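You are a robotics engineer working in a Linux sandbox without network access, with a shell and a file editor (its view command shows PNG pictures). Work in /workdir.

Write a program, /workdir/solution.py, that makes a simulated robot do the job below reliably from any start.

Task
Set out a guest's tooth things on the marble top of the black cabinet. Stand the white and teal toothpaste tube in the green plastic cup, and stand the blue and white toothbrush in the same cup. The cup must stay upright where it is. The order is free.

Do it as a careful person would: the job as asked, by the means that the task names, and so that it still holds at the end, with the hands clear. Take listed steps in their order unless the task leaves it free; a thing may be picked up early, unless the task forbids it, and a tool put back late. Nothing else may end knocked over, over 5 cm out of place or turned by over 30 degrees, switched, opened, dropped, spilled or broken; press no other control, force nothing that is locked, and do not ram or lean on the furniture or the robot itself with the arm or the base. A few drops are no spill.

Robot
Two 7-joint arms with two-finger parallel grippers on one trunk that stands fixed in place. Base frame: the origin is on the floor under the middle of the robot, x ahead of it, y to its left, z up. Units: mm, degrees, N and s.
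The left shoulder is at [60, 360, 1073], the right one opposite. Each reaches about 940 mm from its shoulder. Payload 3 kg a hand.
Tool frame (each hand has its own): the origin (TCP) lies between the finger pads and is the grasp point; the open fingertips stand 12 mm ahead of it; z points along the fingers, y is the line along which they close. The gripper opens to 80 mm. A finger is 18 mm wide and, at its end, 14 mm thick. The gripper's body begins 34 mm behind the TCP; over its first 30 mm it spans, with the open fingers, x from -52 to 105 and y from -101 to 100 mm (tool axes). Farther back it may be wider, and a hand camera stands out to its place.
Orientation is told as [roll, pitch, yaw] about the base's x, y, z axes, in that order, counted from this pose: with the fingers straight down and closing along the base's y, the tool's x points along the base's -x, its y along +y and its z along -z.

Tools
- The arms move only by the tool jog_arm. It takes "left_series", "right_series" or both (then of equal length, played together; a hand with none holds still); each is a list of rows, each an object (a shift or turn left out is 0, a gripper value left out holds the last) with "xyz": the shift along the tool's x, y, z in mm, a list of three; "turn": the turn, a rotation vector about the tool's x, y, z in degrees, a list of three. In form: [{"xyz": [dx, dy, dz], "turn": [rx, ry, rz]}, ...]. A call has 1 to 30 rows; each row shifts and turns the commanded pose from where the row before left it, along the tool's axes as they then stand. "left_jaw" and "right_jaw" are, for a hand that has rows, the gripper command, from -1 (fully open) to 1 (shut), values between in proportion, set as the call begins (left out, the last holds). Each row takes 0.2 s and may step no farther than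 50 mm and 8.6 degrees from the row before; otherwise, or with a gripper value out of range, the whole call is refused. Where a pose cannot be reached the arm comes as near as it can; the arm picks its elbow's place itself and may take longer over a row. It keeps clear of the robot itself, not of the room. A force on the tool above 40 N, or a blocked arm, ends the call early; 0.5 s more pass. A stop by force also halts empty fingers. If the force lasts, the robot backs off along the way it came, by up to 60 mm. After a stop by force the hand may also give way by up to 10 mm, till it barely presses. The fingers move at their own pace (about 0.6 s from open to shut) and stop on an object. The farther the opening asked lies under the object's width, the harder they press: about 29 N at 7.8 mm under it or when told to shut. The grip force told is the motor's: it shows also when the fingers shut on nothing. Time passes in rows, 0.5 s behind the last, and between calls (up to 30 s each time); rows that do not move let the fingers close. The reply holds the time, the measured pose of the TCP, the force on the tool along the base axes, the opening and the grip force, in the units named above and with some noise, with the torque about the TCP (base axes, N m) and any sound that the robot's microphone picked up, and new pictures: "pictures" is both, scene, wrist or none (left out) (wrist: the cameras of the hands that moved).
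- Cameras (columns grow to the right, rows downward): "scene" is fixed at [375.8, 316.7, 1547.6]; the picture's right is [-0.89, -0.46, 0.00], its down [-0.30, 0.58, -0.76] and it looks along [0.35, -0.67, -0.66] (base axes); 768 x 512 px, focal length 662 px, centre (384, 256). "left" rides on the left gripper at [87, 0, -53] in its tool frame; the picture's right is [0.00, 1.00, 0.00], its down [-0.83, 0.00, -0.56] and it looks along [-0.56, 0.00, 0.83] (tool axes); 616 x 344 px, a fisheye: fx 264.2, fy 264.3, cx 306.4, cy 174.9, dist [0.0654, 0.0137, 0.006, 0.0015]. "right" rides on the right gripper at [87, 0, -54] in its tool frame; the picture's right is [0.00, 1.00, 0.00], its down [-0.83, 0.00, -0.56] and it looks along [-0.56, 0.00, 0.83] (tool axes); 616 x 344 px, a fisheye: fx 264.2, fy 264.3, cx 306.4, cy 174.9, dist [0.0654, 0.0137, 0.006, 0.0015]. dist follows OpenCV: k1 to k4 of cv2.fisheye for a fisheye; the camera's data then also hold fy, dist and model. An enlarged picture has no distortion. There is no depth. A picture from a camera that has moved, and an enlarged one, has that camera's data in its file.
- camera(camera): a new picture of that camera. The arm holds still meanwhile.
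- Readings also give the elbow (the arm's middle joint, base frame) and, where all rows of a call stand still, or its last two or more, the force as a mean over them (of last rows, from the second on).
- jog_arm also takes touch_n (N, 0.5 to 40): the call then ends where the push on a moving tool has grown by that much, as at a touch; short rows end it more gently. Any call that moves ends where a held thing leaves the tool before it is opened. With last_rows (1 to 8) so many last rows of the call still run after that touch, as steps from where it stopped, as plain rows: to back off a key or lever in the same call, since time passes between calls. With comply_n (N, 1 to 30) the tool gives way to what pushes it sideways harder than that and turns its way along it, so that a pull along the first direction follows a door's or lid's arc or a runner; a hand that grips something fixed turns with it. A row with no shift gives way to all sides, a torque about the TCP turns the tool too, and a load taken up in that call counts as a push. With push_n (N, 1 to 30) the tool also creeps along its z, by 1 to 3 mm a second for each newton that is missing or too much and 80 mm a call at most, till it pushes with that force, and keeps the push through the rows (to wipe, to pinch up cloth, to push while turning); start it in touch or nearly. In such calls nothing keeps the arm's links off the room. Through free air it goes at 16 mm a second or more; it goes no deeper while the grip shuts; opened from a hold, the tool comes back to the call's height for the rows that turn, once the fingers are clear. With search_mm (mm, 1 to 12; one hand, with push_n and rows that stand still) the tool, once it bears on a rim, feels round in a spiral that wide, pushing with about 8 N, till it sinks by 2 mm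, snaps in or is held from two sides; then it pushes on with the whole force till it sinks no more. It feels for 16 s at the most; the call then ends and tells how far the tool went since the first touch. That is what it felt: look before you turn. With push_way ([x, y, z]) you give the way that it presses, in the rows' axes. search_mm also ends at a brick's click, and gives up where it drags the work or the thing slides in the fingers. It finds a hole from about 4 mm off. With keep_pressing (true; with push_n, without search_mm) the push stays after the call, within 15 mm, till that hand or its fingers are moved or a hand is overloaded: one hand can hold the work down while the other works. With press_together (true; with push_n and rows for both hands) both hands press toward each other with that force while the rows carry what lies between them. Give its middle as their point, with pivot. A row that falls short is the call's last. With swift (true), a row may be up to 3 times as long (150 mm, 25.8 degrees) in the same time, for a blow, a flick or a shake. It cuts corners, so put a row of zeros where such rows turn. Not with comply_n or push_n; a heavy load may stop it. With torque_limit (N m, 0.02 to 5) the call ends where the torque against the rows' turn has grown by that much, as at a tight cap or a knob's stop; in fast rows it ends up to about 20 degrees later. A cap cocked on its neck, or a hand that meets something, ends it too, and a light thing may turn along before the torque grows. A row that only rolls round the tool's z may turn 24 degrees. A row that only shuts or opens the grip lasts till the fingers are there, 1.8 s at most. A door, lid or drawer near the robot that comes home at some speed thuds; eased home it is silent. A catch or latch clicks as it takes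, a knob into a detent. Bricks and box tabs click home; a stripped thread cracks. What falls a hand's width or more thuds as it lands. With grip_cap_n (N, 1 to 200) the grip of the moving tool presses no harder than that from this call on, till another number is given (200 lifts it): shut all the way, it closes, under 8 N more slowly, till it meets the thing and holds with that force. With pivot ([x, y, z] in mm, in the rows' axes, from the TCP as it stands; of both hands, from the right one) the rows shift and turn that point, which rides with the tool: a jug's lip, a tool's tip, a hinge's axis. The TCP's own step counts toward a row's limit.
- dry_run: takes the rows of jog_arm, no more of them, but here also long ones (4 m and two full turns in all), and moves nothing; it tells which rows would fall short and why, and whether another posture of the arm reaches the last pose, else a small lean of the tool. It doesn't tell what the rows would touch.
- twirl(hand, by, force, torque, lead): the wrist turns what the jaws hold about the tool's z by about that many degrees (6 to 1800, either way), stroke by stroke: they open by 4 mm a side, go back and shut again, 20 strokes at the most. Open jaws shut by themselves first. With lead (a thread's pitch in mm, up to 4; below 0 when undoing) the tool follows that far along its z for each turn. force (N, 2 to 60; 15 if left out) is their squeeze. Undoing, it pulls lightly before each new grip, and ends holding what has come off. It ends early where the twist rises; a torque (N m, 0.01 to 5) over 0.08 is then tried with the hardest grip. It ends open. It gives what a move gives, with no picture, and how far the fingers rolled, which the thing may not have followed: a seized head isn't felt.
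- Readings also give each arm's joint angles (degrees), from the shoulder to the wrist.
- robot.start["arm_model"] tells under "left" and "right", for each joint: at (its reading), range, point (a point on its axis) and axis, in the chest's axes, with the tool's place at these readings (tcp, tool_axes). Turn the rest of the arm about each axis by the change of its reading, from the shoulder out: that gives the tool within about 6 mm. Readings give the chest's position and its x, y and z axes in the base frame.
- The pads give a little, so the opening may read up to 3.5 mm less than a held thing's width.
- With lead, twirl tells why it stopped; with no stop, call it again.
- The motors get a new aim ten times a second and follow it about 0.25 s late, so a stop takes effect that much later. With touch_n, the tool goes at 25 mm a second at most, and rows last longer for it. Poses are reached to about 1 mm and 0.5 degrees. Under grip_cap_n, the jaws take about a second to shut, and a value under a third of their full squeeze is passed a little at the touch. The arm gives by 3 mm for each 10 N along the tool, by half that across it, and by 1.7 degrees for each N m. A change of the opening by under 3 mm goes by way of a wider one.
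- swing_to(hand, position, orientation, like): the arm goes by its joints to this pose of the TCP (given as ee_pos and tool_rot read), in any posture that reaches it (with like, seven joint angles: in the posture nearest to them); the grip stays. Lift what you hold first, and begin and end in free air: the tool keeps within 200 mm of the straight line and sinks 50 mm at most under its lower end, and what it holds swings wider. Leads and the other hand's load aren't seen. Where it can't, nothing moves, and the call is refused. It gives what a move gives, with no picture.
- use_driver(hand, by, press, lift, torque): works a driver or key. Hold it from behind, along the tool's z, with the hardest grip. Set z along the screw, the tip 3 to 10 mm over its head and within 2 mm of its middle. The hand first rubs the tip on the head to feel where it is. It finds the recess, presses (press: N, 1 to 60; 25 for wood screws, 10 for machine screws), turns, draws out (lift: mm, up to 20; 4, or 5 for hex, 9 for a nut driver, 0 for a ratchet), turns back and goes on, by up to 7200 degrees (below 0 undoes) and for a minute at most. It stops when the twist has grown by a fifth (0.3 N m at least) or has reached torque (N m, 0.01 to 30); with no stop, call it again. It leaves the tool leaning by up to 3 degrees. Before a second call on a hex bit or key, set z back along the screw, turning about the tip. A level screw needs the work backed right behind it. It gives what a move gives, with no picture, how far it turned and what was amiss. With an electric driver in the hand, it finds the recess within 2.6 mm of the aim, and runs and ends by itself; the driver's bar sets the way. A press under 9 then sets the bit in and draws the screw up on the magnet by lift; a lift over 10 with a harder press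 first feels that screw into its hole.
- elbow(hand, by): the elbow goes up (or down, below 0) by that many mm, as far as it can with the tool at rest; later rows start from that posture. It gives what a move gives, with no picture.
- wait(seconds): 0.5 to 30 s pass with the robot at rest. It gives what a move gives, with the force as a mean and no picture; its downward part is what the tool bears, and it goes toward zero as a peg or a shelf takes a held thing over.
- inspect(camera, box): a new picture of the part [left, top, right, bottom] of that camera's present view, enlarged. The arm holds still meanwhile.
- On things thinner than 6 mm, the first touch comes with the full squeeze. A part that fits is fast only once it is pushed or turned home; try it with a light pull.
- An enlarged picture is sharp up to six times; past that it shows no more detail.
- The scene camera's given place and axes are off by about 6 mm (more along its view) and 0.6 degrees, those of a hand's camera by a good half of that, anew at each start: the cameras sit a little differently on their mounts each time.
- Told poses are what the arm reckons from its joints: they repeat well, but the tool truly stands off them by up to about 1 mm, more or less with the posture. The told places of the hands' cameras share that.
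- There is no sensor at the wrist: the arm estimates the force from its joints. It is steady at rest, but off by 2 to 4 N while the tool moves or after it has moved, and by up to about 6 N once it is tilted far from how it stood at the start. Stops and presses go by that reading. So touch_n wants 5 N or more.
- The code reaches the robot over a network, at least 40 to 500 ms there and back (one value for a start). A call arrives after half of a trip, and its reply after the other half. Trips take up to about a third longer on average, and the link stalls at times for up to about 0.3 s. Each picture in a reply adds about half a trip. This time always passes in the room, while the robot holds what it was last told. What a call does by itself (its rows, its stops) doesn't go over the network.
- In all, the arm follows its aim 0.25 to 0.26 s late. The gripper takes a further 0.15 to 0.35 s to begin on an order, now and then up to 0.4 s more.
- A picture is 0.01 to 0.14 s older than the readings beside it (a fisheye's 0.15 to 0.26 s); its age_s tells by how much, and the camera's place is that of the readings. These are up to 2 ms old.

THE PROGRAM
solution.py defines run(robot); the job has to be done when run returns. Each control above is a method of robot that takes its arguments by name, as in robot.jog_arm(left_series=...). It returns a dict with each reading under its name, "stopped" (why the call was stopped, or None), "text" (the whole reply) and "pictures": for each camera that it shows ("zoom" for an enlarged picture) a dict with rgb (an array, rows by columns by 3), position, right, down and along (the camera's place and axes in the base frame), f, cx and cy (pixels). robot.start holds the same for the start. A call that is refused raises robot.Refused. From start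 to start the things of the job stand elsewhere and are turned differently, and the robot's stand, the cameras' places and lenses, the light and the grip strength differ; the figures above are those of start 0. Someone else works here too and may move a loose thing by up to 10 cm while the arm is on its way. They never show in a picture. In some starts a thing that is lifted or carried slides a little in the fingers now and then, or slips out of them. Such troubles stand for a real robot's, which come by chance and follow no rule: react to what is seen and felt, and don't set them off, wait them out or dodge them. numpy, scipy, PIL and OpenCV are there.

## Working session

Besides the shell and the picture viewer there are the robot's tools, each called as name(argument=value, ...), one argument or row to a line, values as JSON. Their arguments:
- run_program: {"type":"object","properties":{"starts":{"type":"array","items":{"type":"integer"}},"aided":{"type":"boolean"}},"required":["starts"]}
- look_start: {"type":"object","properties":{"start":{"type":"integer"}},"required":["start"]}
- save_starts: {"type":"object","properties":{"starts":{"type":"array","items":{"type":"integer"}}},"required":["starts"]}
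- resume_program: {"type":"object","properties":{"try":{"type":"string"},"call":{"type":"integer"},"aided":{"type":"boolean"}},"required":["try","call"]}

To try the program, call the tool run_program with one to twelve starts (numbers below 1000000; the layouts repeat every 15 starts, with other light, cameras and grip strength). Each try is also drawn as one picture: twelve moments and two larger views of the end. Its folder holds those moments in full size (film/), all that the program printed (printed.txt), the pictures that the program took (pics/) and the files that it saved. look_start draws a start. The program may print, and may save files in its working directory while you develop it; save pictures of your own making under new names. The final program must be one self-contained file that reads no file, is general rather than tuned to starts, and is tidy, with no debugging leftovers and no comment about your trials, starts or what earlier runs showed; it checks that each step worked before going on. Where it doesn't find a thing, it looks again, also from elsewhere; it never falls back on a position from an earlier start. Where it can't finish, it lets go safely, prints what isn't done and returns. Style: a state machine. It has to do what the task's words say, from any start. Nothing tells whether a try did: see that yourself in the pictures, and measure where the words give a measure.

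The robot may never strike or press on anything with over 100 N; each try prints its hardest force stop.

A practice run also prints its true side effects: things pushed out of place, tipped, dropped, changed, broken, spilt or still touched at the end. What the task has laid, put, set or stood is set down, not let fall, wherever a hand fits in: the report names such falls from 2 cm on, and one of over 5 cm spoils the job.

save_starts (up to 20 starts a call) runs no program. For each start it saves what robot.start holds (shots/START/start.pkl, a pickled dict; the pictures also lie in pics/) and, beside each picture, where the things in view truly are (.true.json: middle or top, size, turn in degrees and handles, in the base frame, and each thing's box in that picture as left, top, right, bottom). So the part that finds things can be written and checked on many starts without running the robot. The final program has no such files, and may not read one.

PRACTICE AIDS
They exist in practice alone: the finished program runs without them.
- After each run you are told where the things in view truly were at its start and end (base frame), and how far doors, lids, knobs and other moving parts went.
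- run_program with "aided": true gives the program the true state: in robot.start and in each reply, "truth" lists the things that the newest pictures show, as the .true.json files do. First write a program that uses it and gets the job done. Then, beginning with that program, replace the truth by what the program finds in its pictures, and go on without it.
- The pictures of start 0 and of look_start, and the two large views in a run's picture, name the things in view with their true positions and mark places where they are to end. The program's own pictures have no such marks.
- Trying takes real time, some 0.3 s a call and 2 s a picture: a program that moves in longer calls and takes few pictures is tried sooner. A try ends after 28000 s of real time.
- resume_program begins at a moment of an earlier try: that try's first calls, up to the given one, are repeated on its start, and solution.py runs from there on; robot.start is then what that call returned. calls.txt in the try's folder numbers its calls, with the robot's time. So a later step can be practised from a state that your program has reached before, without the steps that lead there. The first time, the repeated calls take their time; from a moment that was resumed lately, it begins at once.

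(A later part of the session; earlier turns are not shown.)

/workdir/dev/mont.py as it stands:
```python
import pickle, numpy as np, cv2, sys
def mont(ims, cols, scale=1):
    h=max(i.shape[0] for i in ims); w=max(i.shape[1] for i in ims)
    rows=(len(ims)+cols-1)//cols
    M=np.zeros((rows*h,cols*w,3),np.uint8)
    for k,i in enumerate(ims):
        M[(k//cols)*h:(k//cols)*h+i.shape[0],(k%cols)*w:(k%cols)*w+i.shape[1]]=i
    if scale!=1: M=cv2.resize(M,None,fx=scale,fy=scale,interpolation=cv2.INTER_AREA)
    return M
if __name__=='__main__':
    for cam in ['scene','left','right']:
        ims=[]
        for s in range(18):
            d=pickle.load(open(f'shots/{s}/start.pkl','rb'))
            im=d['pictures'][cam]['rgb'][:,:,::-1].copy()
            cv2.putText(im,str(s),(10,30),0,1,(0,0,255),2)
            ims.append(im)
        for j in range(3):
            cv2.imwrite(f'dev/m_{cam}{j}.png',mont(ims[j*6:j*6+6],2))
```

View /workdir/dev/m_right0.png

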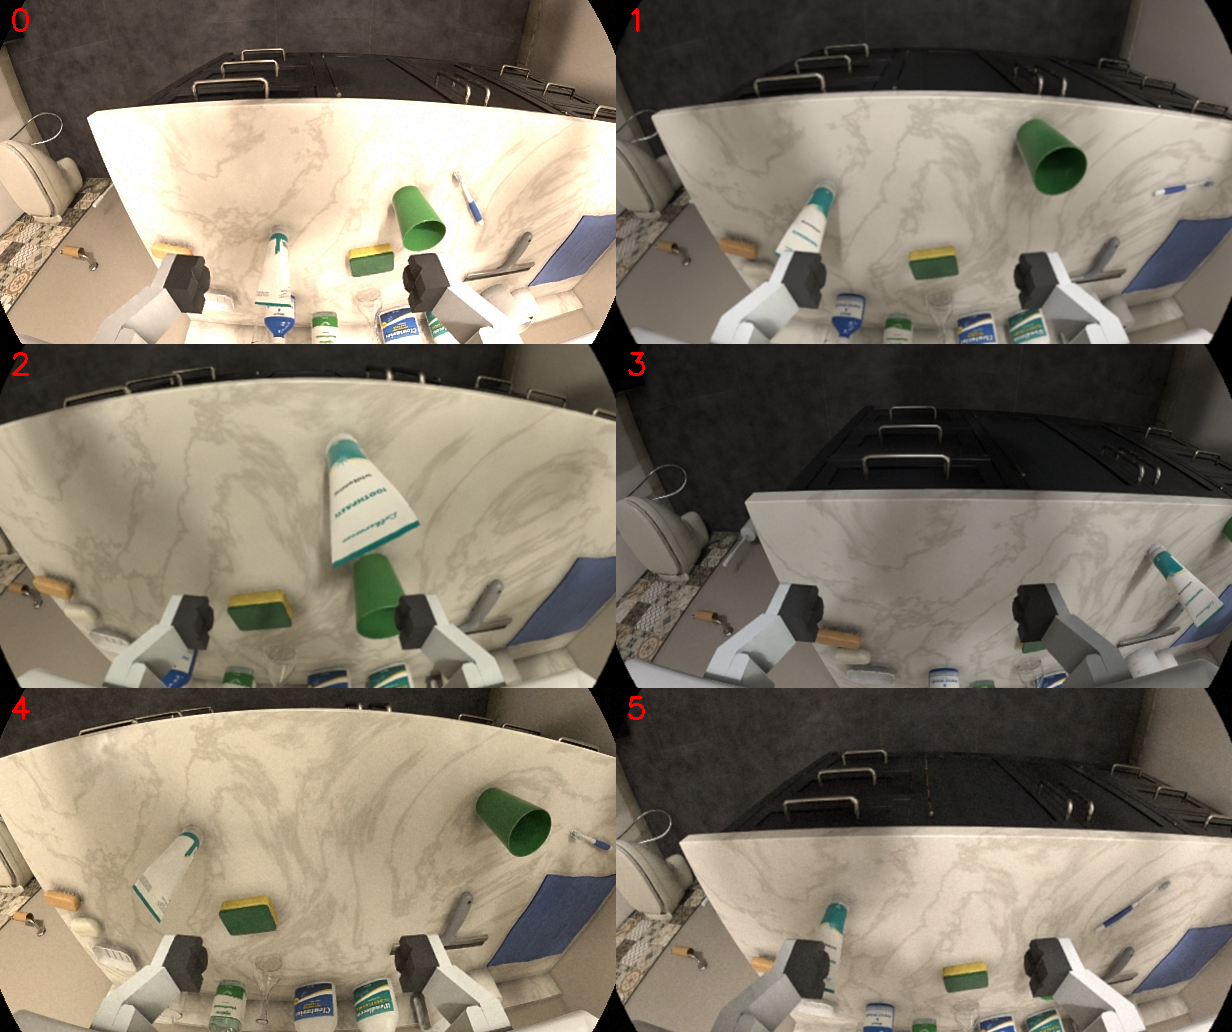

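View /workdir/dev/m_left0.png

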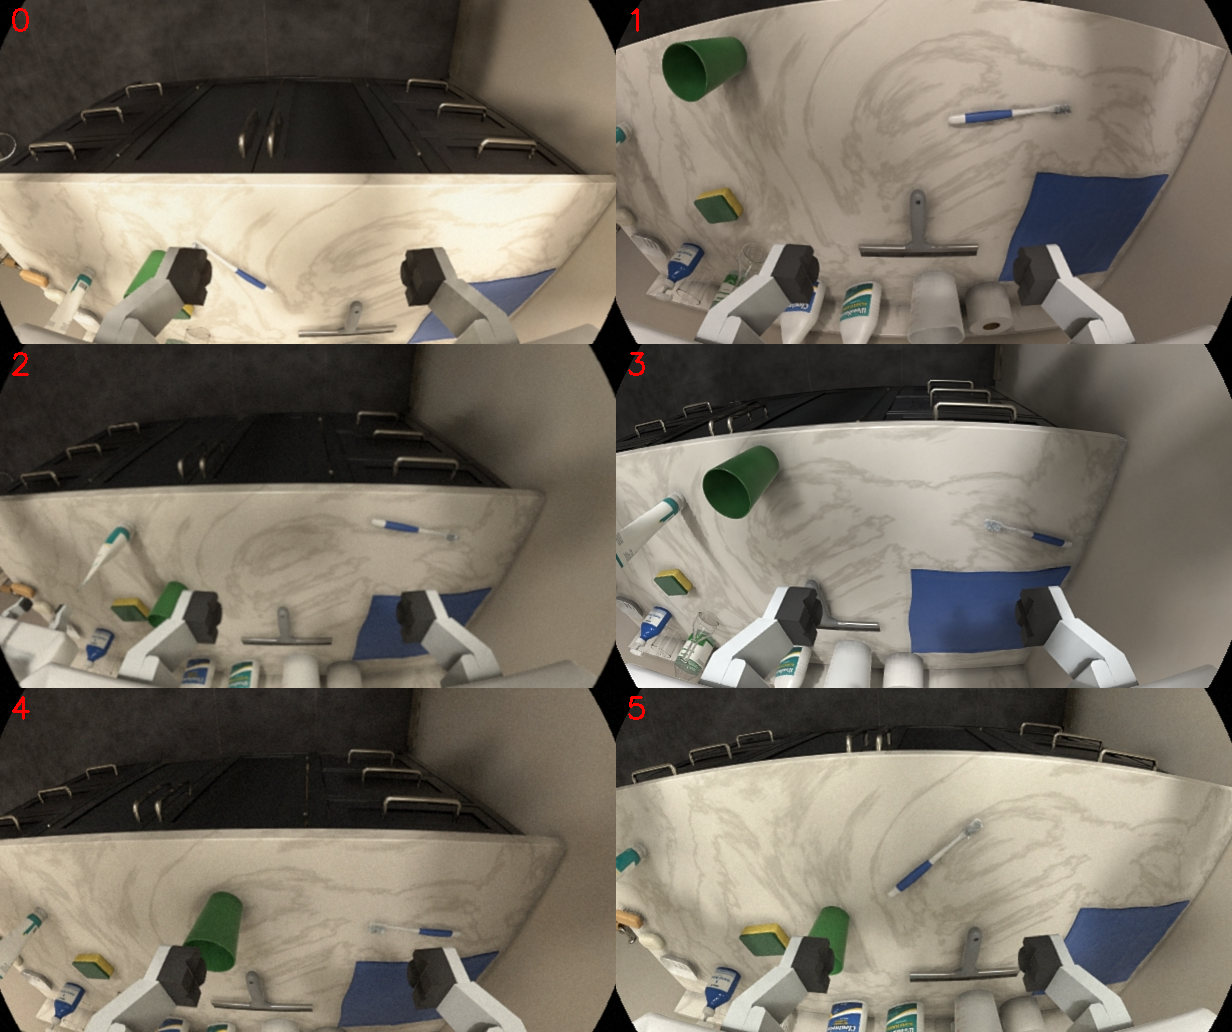

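look_start(
  start=3,
)

```text
clock: 0.0
left_ee_pos: [522.3, 372.9, 1157.1]
left_tool_rot: [0.0, 0.0, 0.0]
left_wrist_force: [0.0, 0.0, 0.0]
left_torque: [0.0, 0.0, 0.0]
left_opening: 80.1
left_grasp_force: 0.1
left_joint angles: [-0.2, -17.5, -1.3, 124.8, -0.4, 72.8, -1.2]
left_elbow: [42.7, 362.1, 1398.9]
right_ee_pos: [440.1, -538.3, 1103.2]
right_tool_rot: [0.0, 0.0, 0.0]
right_wrist_force: [0.0, 0.0, 0.0]
right_torque: [0.0, 0.0, 0.0]
right_opening: 80.1
right_grasp_force: 0.1
right_joint angles: [-25.0, -23.7, -0.2, 138.4, -0.1, 65.3, -25.1]
right_elbow: [12.8, -338.0, 1395.0]
chest position: [0.0, 0.1, 1073.2]
chest axes: [[1.0, 0.0, 0.0], [0.0, 1.0, 0.0], [0.0, 0.0, 1.0]]
pictures: runs/002_start3/pics/000_scene.png, runs/002_start3/pics/000_right.png, runs/002_start3/pics/000_left.png
```

View /workdir/runs/002_start3/pics/000_scene.png

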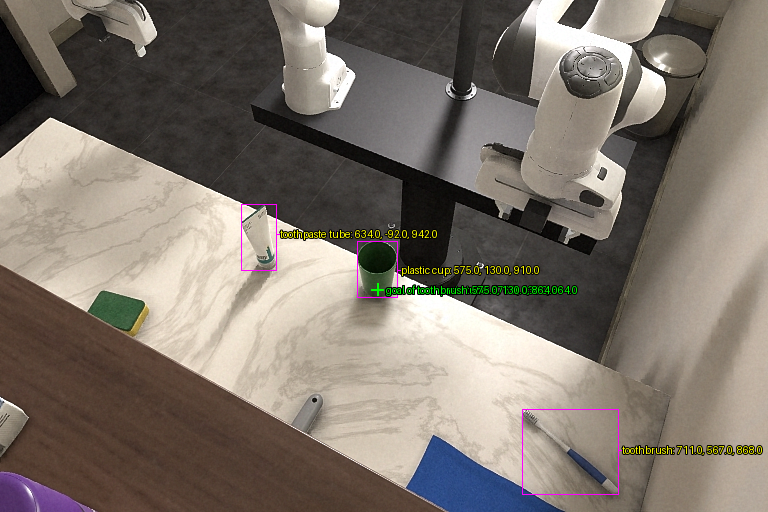

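```bash
cd /workdir; cat > dev/base.py <<'E'
import numpy as np, pickle, os, time
from scipy.spatial.transform import Rotation as Rot
DOWN=np.diag([-1.,1,-1])
def rpy(r,p,y): return Rot.from_euler('xyz',[r,p,y],degrees=True).as_matrix()@DOWN
def to_rpy(R): return Rot.from_matrix(R@DOWN).as_euler('xyz',degrees=True)
def project(pic,P):
    P=np.atleast_2d(P)-pic['position']
    x,y,z=P@pic['right'],P@pic['down'],P@pic['along']
    if pic.get('model')=='fisheye':
        r=np.hypot(x,y)+1e-9; t=np.arctan2(r,z); k=pic['dist']
        td=t*(1+k[0]*t**2+k[1]*t**4+k[2]*t**6+k[3]*t**8)
        return np.c_[pic['cx']+pic['f']*td*x/r,pic['cy']+pic['fy']*td*y/r]
    return np.c_[pic['cx']+pic['f']*x/z,pic['cy']+pic['f']*y/z]
class B:
    def __init__(s,robot):
        s.r=robot; s.last=dict(robot.start); s.log=[('start',robot.start)]
    def up(s,tag,rep):
        s.last.update(rep); s.log.append((tag,rep)); return rep
    def pose(s,h): return np.array(s.last[h+'_ee_pos']),rpy(*s.last[h+'_tool_rot'])
    def rows(s,h,p,R,step=40,ang=8):
        p0,R0=s.pose(h); p=np.array(p,float)
        w=Rot.from_matrix(R0.T@R).as_rotvec()
        n=max(1,int(np.ceil(max(np.linalg.norm(p-p0)/step,np.degrees(np.linalg.norm(w))/ang))))
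        return [dict(xyz=((R0@Rot.from_rotvec(w*i/n).as_matrix()).T@(p-p0)/n).tolist(),turn=np.degrees(w/n).tolist()) for i in range(n)]
    def move(s,h,p,R,step=40,ang=8,jaw=None,**k):
        rows=s.rows(h,p,R,step,ang)
        if jaw is not None: k[h+'_jaw']=jaw
        for i in range(0,len(rows),30):
            rep=s.up('move',s.r.jog_arm(**{h+'_series':rows[i:i+30]},**k))
            if rep['stopped']: break
        print('move',h,np.round(p,1),np.round(to_rpy(R),1),'->',rep[h+'_ee_pos'],rep[h+'_tool_rot'],'q',rep[h+'_joint angles'],'F',rep[h+'_wrist_force'],'o',rep[h+'_opening'],rep[h+'_grasp_force'],'t',rep['clock'],rep['stopped'])
        return rep
    def jaw(s,h,v,**k):
        rep=s.up('jaw',s.r.jog_arm(**{h+'_series':[{}],h+'_jaw':v},**k))
        print('jaw',h,v,rep[h+'_opening'],rep[h+'_grasp_force'],rep[h+'_wrist_force'],rep['clock'],rep['stopped'])
        return rep
    def cam(s,c): return s.up('cam',s.r.camera(camera=c))['pictures'][c]
    def zoom(s,c,box): return s.up('zoom',s.r.inspect(camera=c,box=[int(b) for b in box]))['pictures']['zoom']
    def zoomat(s,c,pic,P,pad=10):
        uv=project(pic,np.array(P,float)); H,W=pic['rgb'].shape[:2]
        return s.zoom(c,[max(0,uv[:,0].min()-pad),max(0,uv[:,1].min()-pad),min(W,uv[:,0].max()+pad),min(H,uv[:,1].max()+pad)])
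    def truth(s,n):
        for tag,rep in s.log[::-1]:
            T=rep.get('truth') or []
            if isinstance(T,dict): T=T['things']
            for t in T:
                if t['name']==n: return t
    def save(s): pickle.dump(s.log,open('log.pkl','wb'))
def boxpts(c,h):
    return np.array([[c[0]+a*h[0],c[1]+b*h[1],c[2]+d*h[2]] for a in(-1,1) for b in(-1,1) for d in(-1,1)])
E
cat dev/base.py - > solution.py <<'E'
def run(robot):
    b=B(robot); print(os.getcwd(), os.listdir('.'))
    print(robot.start['truth'])
    tube=b.truth('toothpaste tube'); br=b.truth('toothbrush'); cup=b.truth('plastic cup')
    try:
        rep=b.move('right',[640,-400,1130],rpy(0,0,0)); print(rep['text']); print(rep.keys())
        pic=b.cam('right'); print(b.log[-1][1].keys(), b.log[-1][1]['text'])
        z=b.zoomat('right',pic,boxpts(tube['centre'],[25,25,85])); print({k:(v if k!='rgb' else v.shape) for k,v in z.items()}); print(b.log[-1][1]['text'])
        b.zoomat('right',pic,boxpts(cup['centre'],[35,35,50]))
        b.zoom('right',[130,220,250,330])
        b.zoom('right',[130,220,490,330])
        b.move('left',[680,-20,1060],rpy(0,0,-30))
        pic=b.cam('left')
        b.zoomat('left',pic,boxpts(br['centre'],[75,65,5]))
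        rep=robot.dry_run(left_series=[dict(xyz=[0,0,-50]),dict(xyz=[-300,0,0])]); print(rep)
        rep=robot.dry_run(left_series=[dict(xyz=[0,0,-50]),dict(turn=[0,0,90])]); print(rep)
        b.move('left',[520,100,1150],rpy(0,0,0))
        b.move('left',[520,100,1150],rpy(0,0,0))
        b.move('right',[520,-200,1200],rpy(0,-56,90))
        pic=b.cam('right')
        b.zoomat('right',pic,boxpts([490,100,1210],[90,60,80]))
        b.zoomat('right',pic,boxpts([520,60,1160],[25,10,30]))
        b.jaw('left',1)
        b.zoom('left',[240,220,380,330])
        b.jaw('left',-1)
        rep=b.up('swing',robot.swing_to(hand='left',position=[520,100,1150],orientation=[0,0,90])); print(rep['text'])
        pic=b.cam('right')
        b.zoomat('right',pic,boxpts([520,100,1210],[110,40,80]))
        b.zoomat('right',pic,boxpts([520,100,1160],[70,10,30]))
        b.cam('scene')
    finally:
        b.save()
E
```

```text
(no output)
```

run_program(
  starts=[0],
  aided=true,
)

```text
start 0: the program ran to its end; ended at 24 s after 25 calls; force stops 0; side effects: none; picture: runs/003_start0/film.png
truly, at the start (base frame, mm): toothpaste tube middle [788.0, -465.0, 942.0], turned 84.0 degrees; beaker top [706.0, -224.0, 864.0], turned -86.0 degrees; toothbrush middle [716.0, -82.0, 868.0], turned -140.0 degrees; plastic cup middle [706.0, -224.0, 910.0], turned -86.0 degrees
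truly, at the end (base frame, mm): toothpaste tube middle [788.0, -465.0, 942.0], turned 84.0 degrees; beaker top [706.0, -224.0, 864.0], turned -86.0 degrees; toothbrush middle [716.0, -82.0, 868.0], turned -140.0 degrees; plastic cup middle [706.0, -224.0, 910.0], turned -86.0 degrees
truly, parts that move: soap dispenser pump slides from 0 (shut) to 13 (open) mm: -0 at the start, -0 to -0 on the way, -0 at the end
39.0, 39.0], 'yaw': -86.0}, {'name': 'toothbrush', 'centre': [716.0, -82.0, 868.0], 'size': [190.0, 15.0, 17.0], 'yaw': -140.0, 'tilt': 0, 'foot_top_z': [860.0, 877.0], 'handles': [[745.0, -57.0, 864.0]]}, {'name': 'plastic cup', 'centre': [706.0, -224.0, 910.0], 'size': [74.0, 72.0, 100.0], 'yaw': -86.0, 'tilt': 0, 'foot_top_z': [860.0, 960.0]}, {'name': 'sponge', 'centre': [870.0, -270.0, 876.0], 'corners': [[909.0, -308.0, 863.0], [890.0, -220.0, 863.0], [831.0, -232.0, 863.0], [850.0, -320.0, 889.0]], 'top_z': 892.0}, {'name': 'squeegee', 'centre': [920.0, 150.0, 872.0], 'size': [250.0, 180.0, 25.0], 'yaw': -90.0, 'tilt': 0, 'foot_top_z': [860.0, 885.0], 'handles': [[887.0, 150.0, 872.0]]}, {'name': 'soap dispenser pump', 'centre': [1050.0, -470.0, 1018.0], 'handles': [[1050.0, -480.0, 1025.0]], 'moves': 'slides', 'axis': [0.0, 0.0, -1.0], 'now': -0.0, 'shut_open': [0.0, 13.0]}, {'name': 'nail brush', 'centre': [845.0, -710.0, 877.0], 'size': [95.0, 36.0, 34.0], 'yaw': -100.0, 'tilt': 0, 'foot_top_z': [860.0, 894.0]}, {'name': 'bud vase', 'centre': [1030.0, -250.0, 935.0], 'size': [69.0, 69.0, 150.0], 'yaw': -90.0, 'tilt': 0, 'foot_top_z': [860.0, 1010.0]}], 'pictures': {}}
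move left [ 520  100 1150] [0. 0. 0.] -> [519.6, 99.2, 1150.4] [-0.1, 0.2, 0.0] q [24.8, -5.8, 4.5, 113.5, 0.6, 72.4, 29.2] F [0.8, 0.9, 0.1] o 80.1 0.0 t 9.3 None
move left [ 520  100 1150] [0. 0. 0.] -> [520.0, 100.7, 1150.5] [-0.1, 0.1, 0.0] q [24.7, -5.9, 4.4, 113.6, 0.6, 72.3, 29.0] F [-0.3, 0.0, 1.7] o 80.1 0.0 t 10.9 None
move right [ 520 -200 1200] [ -0. -56.  90.] -> [520.7, -199.3, 1197.8] [-0.1, -55.8, 90.0] q [12.3, -16.9, -10.1, 128.2, 55.5, 75.1, -106.2] F [-2.1, -0.2, 0.2] o 80.1 0.1 t 15.0 None
jaw left 1 0.0 22.8 [-0.2, 0.7, 0.9] 17.8 None
jaw left -1 79.4 0.1 [-0.5, 0.8, 0.4] 19.7 None
clock: 23.3
left_ee_pos: [519.7, 100.1, 1150.2]
left_tool_rot: [0.2, 0.2, 90.2]
left_wrist_force: [-1.2, 1.4, -0.8]
left_torque: [-0.09, -0.12, -0.03]
left_opening: 79.4
left_grasp_force: 0.1
left_joint angles: [-68.6, -52.5, 70.7, 109.8, 48.6, 92.5, 84.3]
left_elbow: [47.2, 114.1, 1287.0]
right_ee_pos: [520.8, -199.4, 1197.9]
right_tool_rot: [-0.1, -55.8, 90.0]
right_wrist_force: [-1.8, -0.5, -0.2]
right_torque: [0.04, -0.05, 0.06]
right_opening: 80.1
right_grasp_force: 0.0
right_joint angles: [12.3, -16.9, -10.1, 128.2, 55.5, 75.1, -106.2]
right_elbow: [49.1, -377.0, 1399.1]
chest position: [-0.2, -0.0, 1072.9]
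chest axes: [[1.0, 0.0, 0.0001], [0.0, 1.0, 0.0], [-0.0001, 0.0, 1.0]]
```

```bash
cd /workdir/runs/003_start0; ls . pics; cut -c1-420 printed.txt | grep -v '^left_\|^right_\|^chest' | head -40; cut -c1-150 calls.txt | head -30
```

```text
.:
calls.txt
film
film.png
log.pkl
pics
printed.txt
solution.py

pics:
000_left.json
000_left.png
000_right.json
000_right.png
000_scene.json
000_scene.png
002_right.json
002_right.png
003_zoom.json
003_zoom.png
004_zoom.json
004_zoom.png
005_zoom.json
005_zoom.png
006_zoom.json
006_zoom.png
009_left.json
009_left.png
010_zoom.json
010_zoom.png
017_right.json
017_right.png
018_zoom.json
018_zoom.png
019_zoom.json
019_zoom.png
022_zoom.json
022_zoom.png
026_right.json
026_right.png
027_zoom.json
027_zoom.png
028_zoom.json
028_zoom.png
029_scene.json
029_scene.png
/workdir/runs/003_start0 ['.link', 'solution.py', 'printed.txt', 'pics']
[{'name': 'toothpaste tube', 'centre': [788.0, -465.0, 942.0], 'size': [56.0, 36.0, 165.0], 'yaw': 84.0, 'tilt': 0, 'foot_top_z': [860.0, 1025.0]}, {'name': 'beaker', 'top': [706.0, -224.0, 864.0], 'size': [39.0, 39.0], 'yaw': -86.0}, {'name': 'toothbrush', 'centre': [716.0, -82.0, 868.0], 'size': [190.0, 15.0, 17.0], 'yaw': -140.0, 'tilt': 0, 'foot_top_z': [860.0, 877.0], 'handles': [[745.0, -57.0, 864.0]]}, {'name'
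move right [ 640 -400 1130] [0. 0. 0.] -> [639.2, -400.5, 1130.6] [0.2, -0.1, 0.0] q [-3.9, 3.6, -0.2, 105.2, 0.2, 71.1, -4.1] F [-1.4, -0.9, -0.8] o 80.1 0.1 t 2.2 None
clock: 2.2
right joints allow a turn about the tool's z of: [120.0, -200.0]
dict_keys(['stopped', 'text', 'clock', 'left_ee_pos', 'left_tool_rot', 'left_wrist_force', 'left_torque', 'left_opening', 'left_grasp_force', 'left_joint angles', 'left_elbow', 'right_ee_pos', 'right_tool_rot', 'right_wrist_force', 'right_torque', 'right_opening', 'right_grasp_force', 'right_joint angles', 'right_elbow', "right joints allow a turn about the tool's z of", 'chest position', 'chest axes', 'truth', 'pict
dict_keys(['stopped', 'text', 'taken', 'truth', 'pictures']) taken
{'position': array([ 551.2, -401.2, 1184.1]), 'right': array([-2.0e-04,  1.0e+00,  2.7e-03]), 'down': array([ 0.8264, -0.0014,  0.5632]), 'along': array([ 0.5632,  0.0024, -0.8264]), 'f': 1043.0, 'cx': 555.7, 'cy': 69.2, 'age_s': 0.24, 'rgb': (616, 616, 3)}
3.95 times; it has an f, cx and cy of its own
move left [ 680  -20 1060] [  0.   0. -30.] -> [680.3, -20.2, 1059.5] [0.1, 0.0, -30.2] q [26.8, 34.7, 6.8, 70.5, -4.1, 75.0, 3.3] F [-0.4, -0.3, 0.0] o 80.1 0.0 t 5.8 None
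{'stopped': None, 'text': 'left hand would fall short: row 2 (row 2: the arm is stretched; short by 262.0 mm and 0.0 degrees; no clear posture reaches the last pose from here)', 'left hand would fall short': 'row 2 (row 2: the arm is stretched; short by 262.0 mm and 0.0 degrees; no clear posture reaches the last pose from here)', 'truth': [{'name': 'toothpaste tube', 'centre': [788.0, -465.0, 942.0], 'size': [56.0, 3
{'stopped': None, 'text': 'every row is in reach', 'every row is in reach': '', 'truth': [{'name': 'toothpaste tube', 'centre': [788.0, -465.0, 942.0], 'size': [56.0, 36.0, 165.0], 'yaw': 84.0, 'tilt': 0, 'foot_top_z': [860.0, 1025.0]}, {'name': 'beaker', 'top': [706.0, -224.0, 864.0], 'size': [39.0, 39.0], 'yaw': -86.0}, {'name': 'toothbrush', 'centre': [716.0, -82.0, 868.0], 'size': [190.0, 15.0, 17.0], 'yaw': -140
move left [ 520  100 1150] [0. 0. 0.] -> [519.6, 99.2, 1150.4] [-0.1, 0.2, 0.0] q [24.8, -5.8, 4.5, 113.5, 0.6, 72.4, 29.2] F [0.8, 0.9, 0.1] o 80.1 0.0 t 9.3 None
move left [ 520  100 1150] [0. 0. 0.] -> [520.0, 100.7, 1150.5] [-0.1, 0.1, 0.0] q [24.7, -5.9, 4.4, 113.6, 0.6, 72.3, 29.0] F [-0.3, 0.0, 1.7] o 80.1 0.0 t 10.9 None
move right [ 520 -200 1200] [ -0. -56.  90.] -> [520.7, -199.3, 1197.8] [-0.1, -55.8, 90.0] q [12.3, -16.9, -10.1, 128.2, 55.5, 75.1, -106.2] F [-2.1, -0.2, 0.2] o 80.1 0.1 t 15.0 None
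jaw left 1 0.0 22.8 [-0.2, 0.7, 0.9] 17.8 None
jaw left -1 79.4 0.1 [-0.5, 0.8, 0.4] 19.7 None
clock: 23.3
1 2.2 s jog_arm
2 2.3 s camera
3 2.6 s inspect
4 2.8 s inspect
5 3.1 s inspect
6 3.3 s inspect
7 5.8 s jog_arm
8 6.0 s camera
9 6.3 s inspect
10 6.5 s dry_run
11 6.7 s dry_run
12 9.3 s jog_arm
13 10.9 s jog_arm
14 15.0 s jog_arm
15 15.1 s camera
16 15.4 s inspect
17 15.6 s inspect
18 17.8 s jog_arm
19 18.0 s inspect
20 19.7 s jog_arm
21 23.3 s swing_to
22 23.4 s camera
23 23.7 s inspect
24 23.9 s inspect
25 24.2 s camera
```

View /workdir/runs/003_start0/film.png

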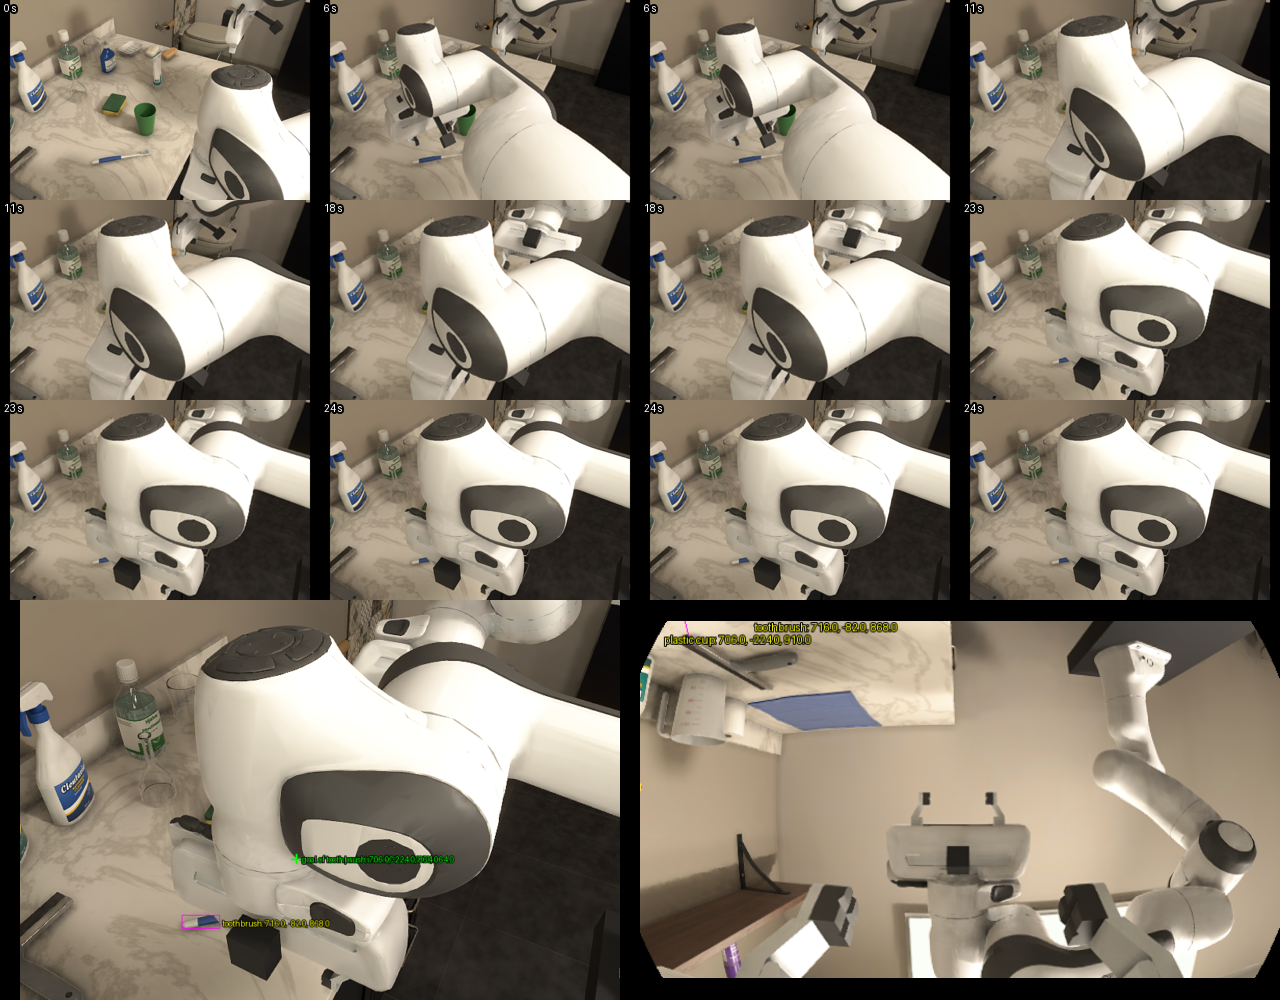

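```bash
cd /workdir; cat > dev/m.py <<'E'
import sys,cv2,glob
sys.path.insert(0,'/workdir/dev')
from mont import mont
# usage: m.py run cols size idx...
run=glob.glob(f'/workdir/runs/{sys.argv[1]}*')[0]; cols=int(sys.argv[2]); size=int(sys.argv[3])
ims=[]
for a in sys.argv[4:]:
    for f in sorted(glob.glob(f'{run}/pics/{int(a):03d}_*.png') if a.isdigit() else glob.glob(f'{run}/{a}')):
        im=cv2.imread(f); s=size/max(im.shape[:2]); im=cv2.resize(im,None,fx=s,fy=s,interpolation=cv2.INTER_AREA)
        cv2.putText(im,f.split('/')[-1][:-4],(4,14),0,.5,(0,0,255),1); ims.append(im)
cv2.imwrite('/workdir/dev/v.png',mont(ims,cols))
E
python3 dev/m.py 003 3 500 3 4 5 10 18 19 22 27 28
```

```text
(no output)
```

View /workdir/dev/v.png

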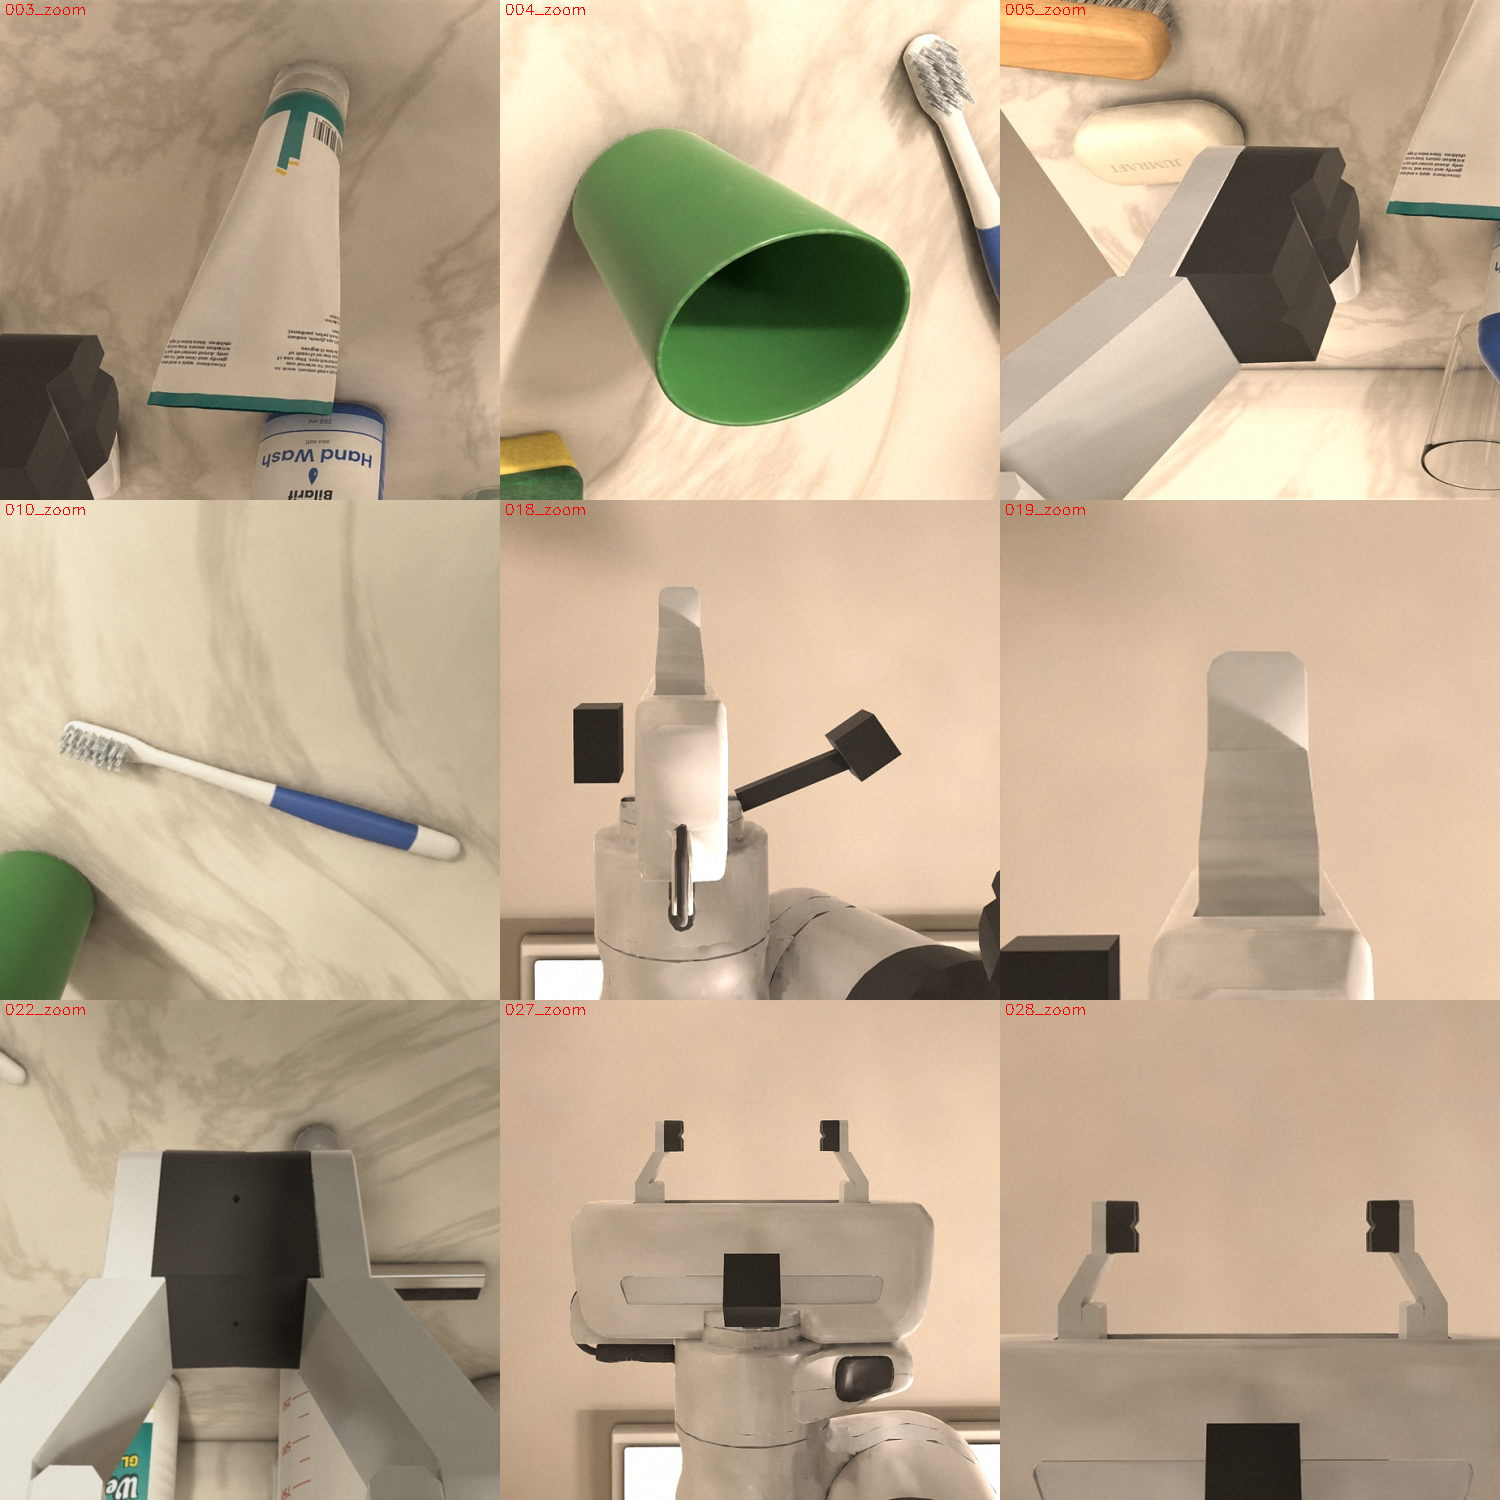

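```bash
cd /workdir; cat > dev/meas.py <<'E'
import sys; sys.path.insert(0,'dev')
from base import *
import cv2
from mont import mont
L=pickle.load(open('runs/003_start0/log.pkl','rb'))
Z=[];last={}
for t,r in L:
    last.update(r)
    if t=='zoom': Z.append((r['pictures']['zoom'],dict(last)))
def plane(pic,o,a,b,ra,rb,s):
    A,Bb=np.meshgrid(np.arange(ra[0],ra[1],1/s),np.arange(rb[0],rb[1],1/s))
    P=o+A.reshape(-1,1)*a+Bb.reshape(-1,1)*b
    uv=project(pic,P).astype(np.float32).reshape(*A.shape,2)
    im=cv2.remap(pic['rgb'][:,:,::-1].copy(),uv[...,0],uv[...,1],cv2.INTER_LINEAR)
    g=im.copy()
    for x in range(ra[0],ra[1],10):
        cv2.line(g,(int((x-ra[0])*s),0),(int((x-ra[0])*s),9999),(0,0,255),1); cv2.putText(g,str(x),(int((x-ra[0])*s),10),0,.35,(0,0,0))
    for y in range(rb[0],rb[1],10):
        cv2.line(g,(0,int((y-rb[0])*s)),(9999,int((y-rb[0])*s)),(0,0,255),1); cv2.putText(g,str(y),(0,int((y-rb[0])*s)),0,.35,(0,0,0))
    return cv2.addWeighted(im,.5,g,.5,0)
a=np.radians(-140); u=np.array([np.cos(a),np.sin(a),0]); v=np.cross(u,[0,0,1])
i1=plane(Z[4][0],np.array([716,-82,865.]),u,v,(-110,110),(-20,20),5)
pic,st=Z[5]; R=rpy(*st['left_tool_rot']); p=np.array(st['left_ee_pos'])
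i2=plane(pic,p,R[:,0],R[:,2],(-70,150),(-130,20),5)
cv2.imwrite('dev/v.png',np.vstack([i1,i2]))
import glob
for s in range(20):
    d=pickle.load(open(f'shots/{s}/start.pkl','rb'))
    o=[]
    for h in ['left','right']:
        R=rpy(*d[h+'_tool_rot']); pc=d['pictures'][h]
        o+=[np.round(R.T@(pc['position']-d[h+'_ee_pos']),1),np.round(R.T@pc['along'],3),pc['f'],pc['cx'],pc['cy']]
    if s<8: print(s,*o)
E
python3 dev/meas.py
```

```text
0 [ 86.2  -1.2 -55.3] [-0.562  0.001  0.827] 264.2 306.4 174.9 [ 87.7  -0.8 -53.8] [-0.562  0.     0.827] 264.2 306.4 174.9
1 [ 85.5  -0.3 -55.3] [-0.563 -0.     0.827] 264.2 306.4 174.9 [ 87.   -1.1 -53.5] [-0.562 -0.     0.827] 264.2 306.4 174.9
2 [ 86.   -0.5 -54.8] [-0.564  0.     0.826] 264.2 306.4 174.9 [ 87.1  -1.1 -53.6] [-0.564  0.001  0.826] 264.2 306.4 174.9
3 [ 86.7  -0.9 -55.2] [-0.562  0.     0.827] 264.2 306.4 174.9 [ 87.8  -0.2 -53.6] [-0.563  0.     0.826] 264.2 306.4 174.9
4 [ 86.8  -0.8 -54.9] [-0.562 -0.     0.827] 264.2 306.4 174.9 [ 87.8   0.  -53.7] [-0.562  0.     0.827] 264.2 306.4 174.9
5 [ 85.7  -0.2 -55.4] [-0.561  0.     0.828] 264.2 306.4 174.9 [ 86.4  -1.5 -53.4] [-0.561 -0.     0.828] 264.2 306.4 174.9
6 [ 86.2   0.5 -53.1] [-0.562 -0.     0.827] 264.2 306.4 174.9 [ 85.7   0.9 -53.7] [-0.562  0.001  0.827] 264.2 306.4 174.9
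7 [ 87.6   0.2 -55.4] [-0.561  0.001  0.828] 264.2 306.4 174.9 [ 86.1   1.3 -53.5] [-0.562 -0.     0.827] 264.2 306.4 174.9
```

View /workdir/dev/v.png

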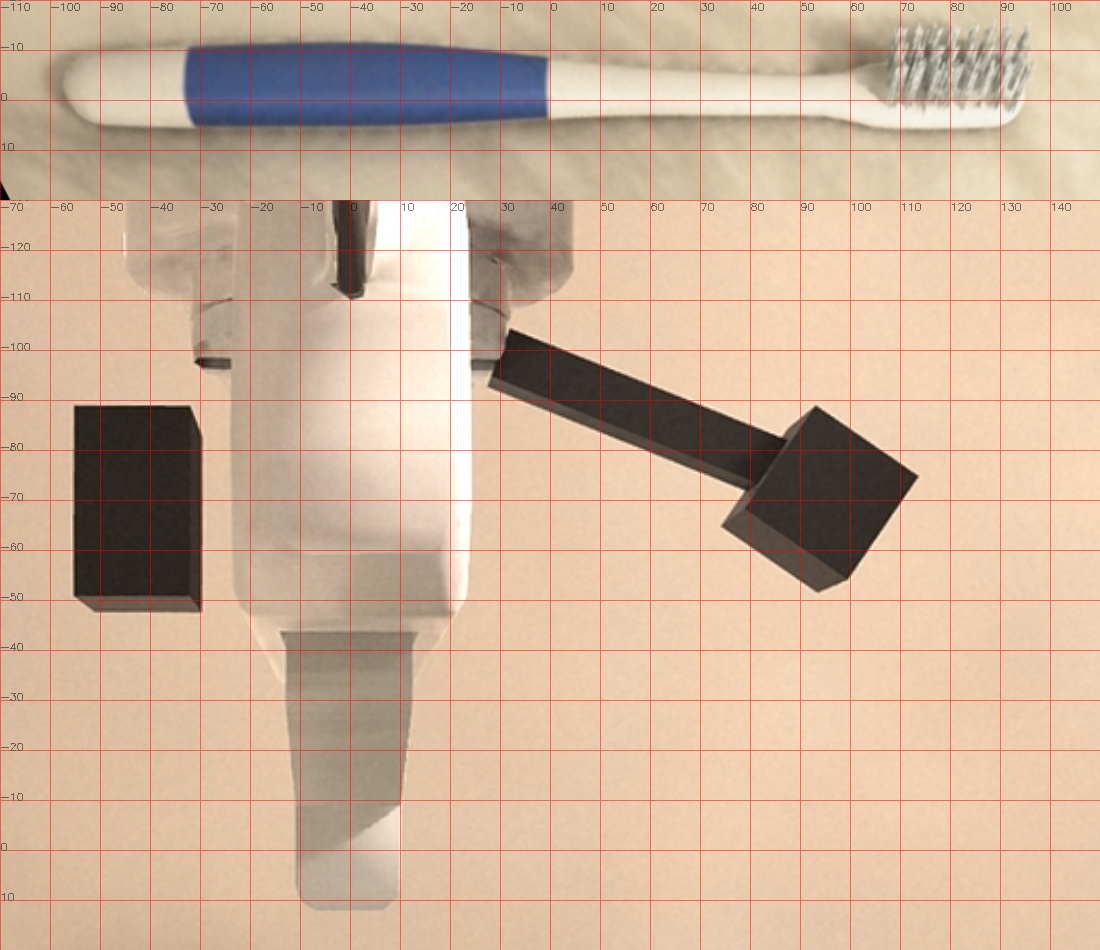

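```bash
cd /workdir; cat >> dev/base.py <<'E'
def ori(yaw,tilt):  # tilt>0: fingers lean toward the yaw direction
    return rpy(0,-tilt,yaw)
def unit(a): return np.array([np.cos(np.radians(a)),np.sin(np.radians(a)),0])
E
cat dev/base.py - > solution.py <<'E'
def run(robot):
    b=B(robot)
    tube=b.truth('toothpaste tube'); br=b.truth('toothbrush'); cup=b.truth('plastic cup')
    Z=np.array([0,0,1.])
    def tr(n): 
        t=b.truth(n); print('   ',n,t['centre'],t['yaw'],t['tilt'],t['foot_top_z'])
    def look(c,P,h):
        pic=b.cam(c); b.zoomat(c,pic,boxpts(P,h))
    try:
        C=np.array(cup['centre']); C[2]=860
        b.move('left',C-unit(-50)*230+Z*260,ori(-50,25))
        T=np.array(tube['centre']); T[2]=1003; y=tube['yaw']
        b.move('right',T+Z*70,ori(y,0),jaw=0); look('right',T-Z*60,[25,25,85])
        b.move('right',T,ori(y,0),step=15)
        b.jaw('right',1); tr('toothpaste tube')
        b.move('right',T+Z*125,ori(y,0),step=20); tr('toothpaste tube')
        az=-60
        P=C+unit(az)*7+Z*(143+4)
        b.move('right',P+Z*120,ori(30,0)); look('right',C+Z*130,[35,35,130]); look('left',C+Z*140,[35,35,140]); tr('toothpaste tube')
        b.move('right',P+Z*10,ori(30,0),step=5,touch_n=6); tr('toothpaste tube'); tr('plastic cup')
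        rep=b.move('right',P-Z*5,ori(30,0),step=1,touch_n=5); tr('toothpaste tube'); print(rep['text'][:200])
        b.jaw('right',0.2); tr('toothpaste tube')
        b.move('right',P+Z*80,ori(30,0),step=20); look('left',C+Z*80,[35,35,90]); tr('toothpaste tube'); tr('plastic cup')
        b.move('right',C-unit(40)*230+Z*260,ori(40,25))
        y=br['yaw']; G=np.array(br['centre'])+unit(y)*30; G[2]=864.5
        R=ori(y,-15); tcp=G-R[:,2]*10.5
        b.move('left',tcp+Z*150,R,jaw=0.2); look('left',br['centre'],[70,70,5])
        b.move('left',tcp+Z*8,R,step=25)
        b.move('left',tcp-Z*6,R,step=1,touch_n=5)
        b.up('w',robot.wait(seconds=0.5)); print(b.last['left_ee_pos'],b.last['left_wrist_force'])
        rep=b.up('m',robot.jog_arm(left_series=[dict(xyz=(R.T@Z*1.5).tolist())])); print(b.last['left_ee_pos'],b.last['left_wrist_force'])
        b.jaw('left',1); look('right',G,[30,30,30]); tr('toothbrush')
        b.move('left',tcp+Z*120,R,step=20); tr('toothbrush')
        R2=ori(az,75); P=C-unit(az)*19+Z*(4+125)-R2[:,2]*10.5
        S=P+Z*115-unit(az)*70
        for k in (1,2,3,4):
            b.move('left',(tcp+Z*120)*(1-k/4)+S*k/4,ori(y+(az-y)*k/4,-15+90*k/4)); tr('toothbrush')
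        b.move('left',P+Z*115,R2,step=20); b.cam('left'); look('right',C+Z*150,[35,35,150]); tr('toothbrush')
        b.move('left',P+Z*10,R2,step=5,touch_n=6); tr('toothbrush'); tr('toothpaste tube'); tr('plastic cup')
        b.move('left',P-Z*4,R2,step=1,touch_n=5); look('right',C+Z*100,[35,35,100]); tr('toothbrush'); tr('toothpaste tube'); tr('plastic cup')
        b.jaw('left',0.4); tr('toothbrush')
        b.move('left',P-R2[:,2]*70,R2,step=10); look('right',C+Z*100,[35,35,100]); b.cam('left'); tr('toothbrush'); tr('toothpaste tube'); tr('plastic cup')
    finally:
        b.save()
E
```

```text
(no output)
```

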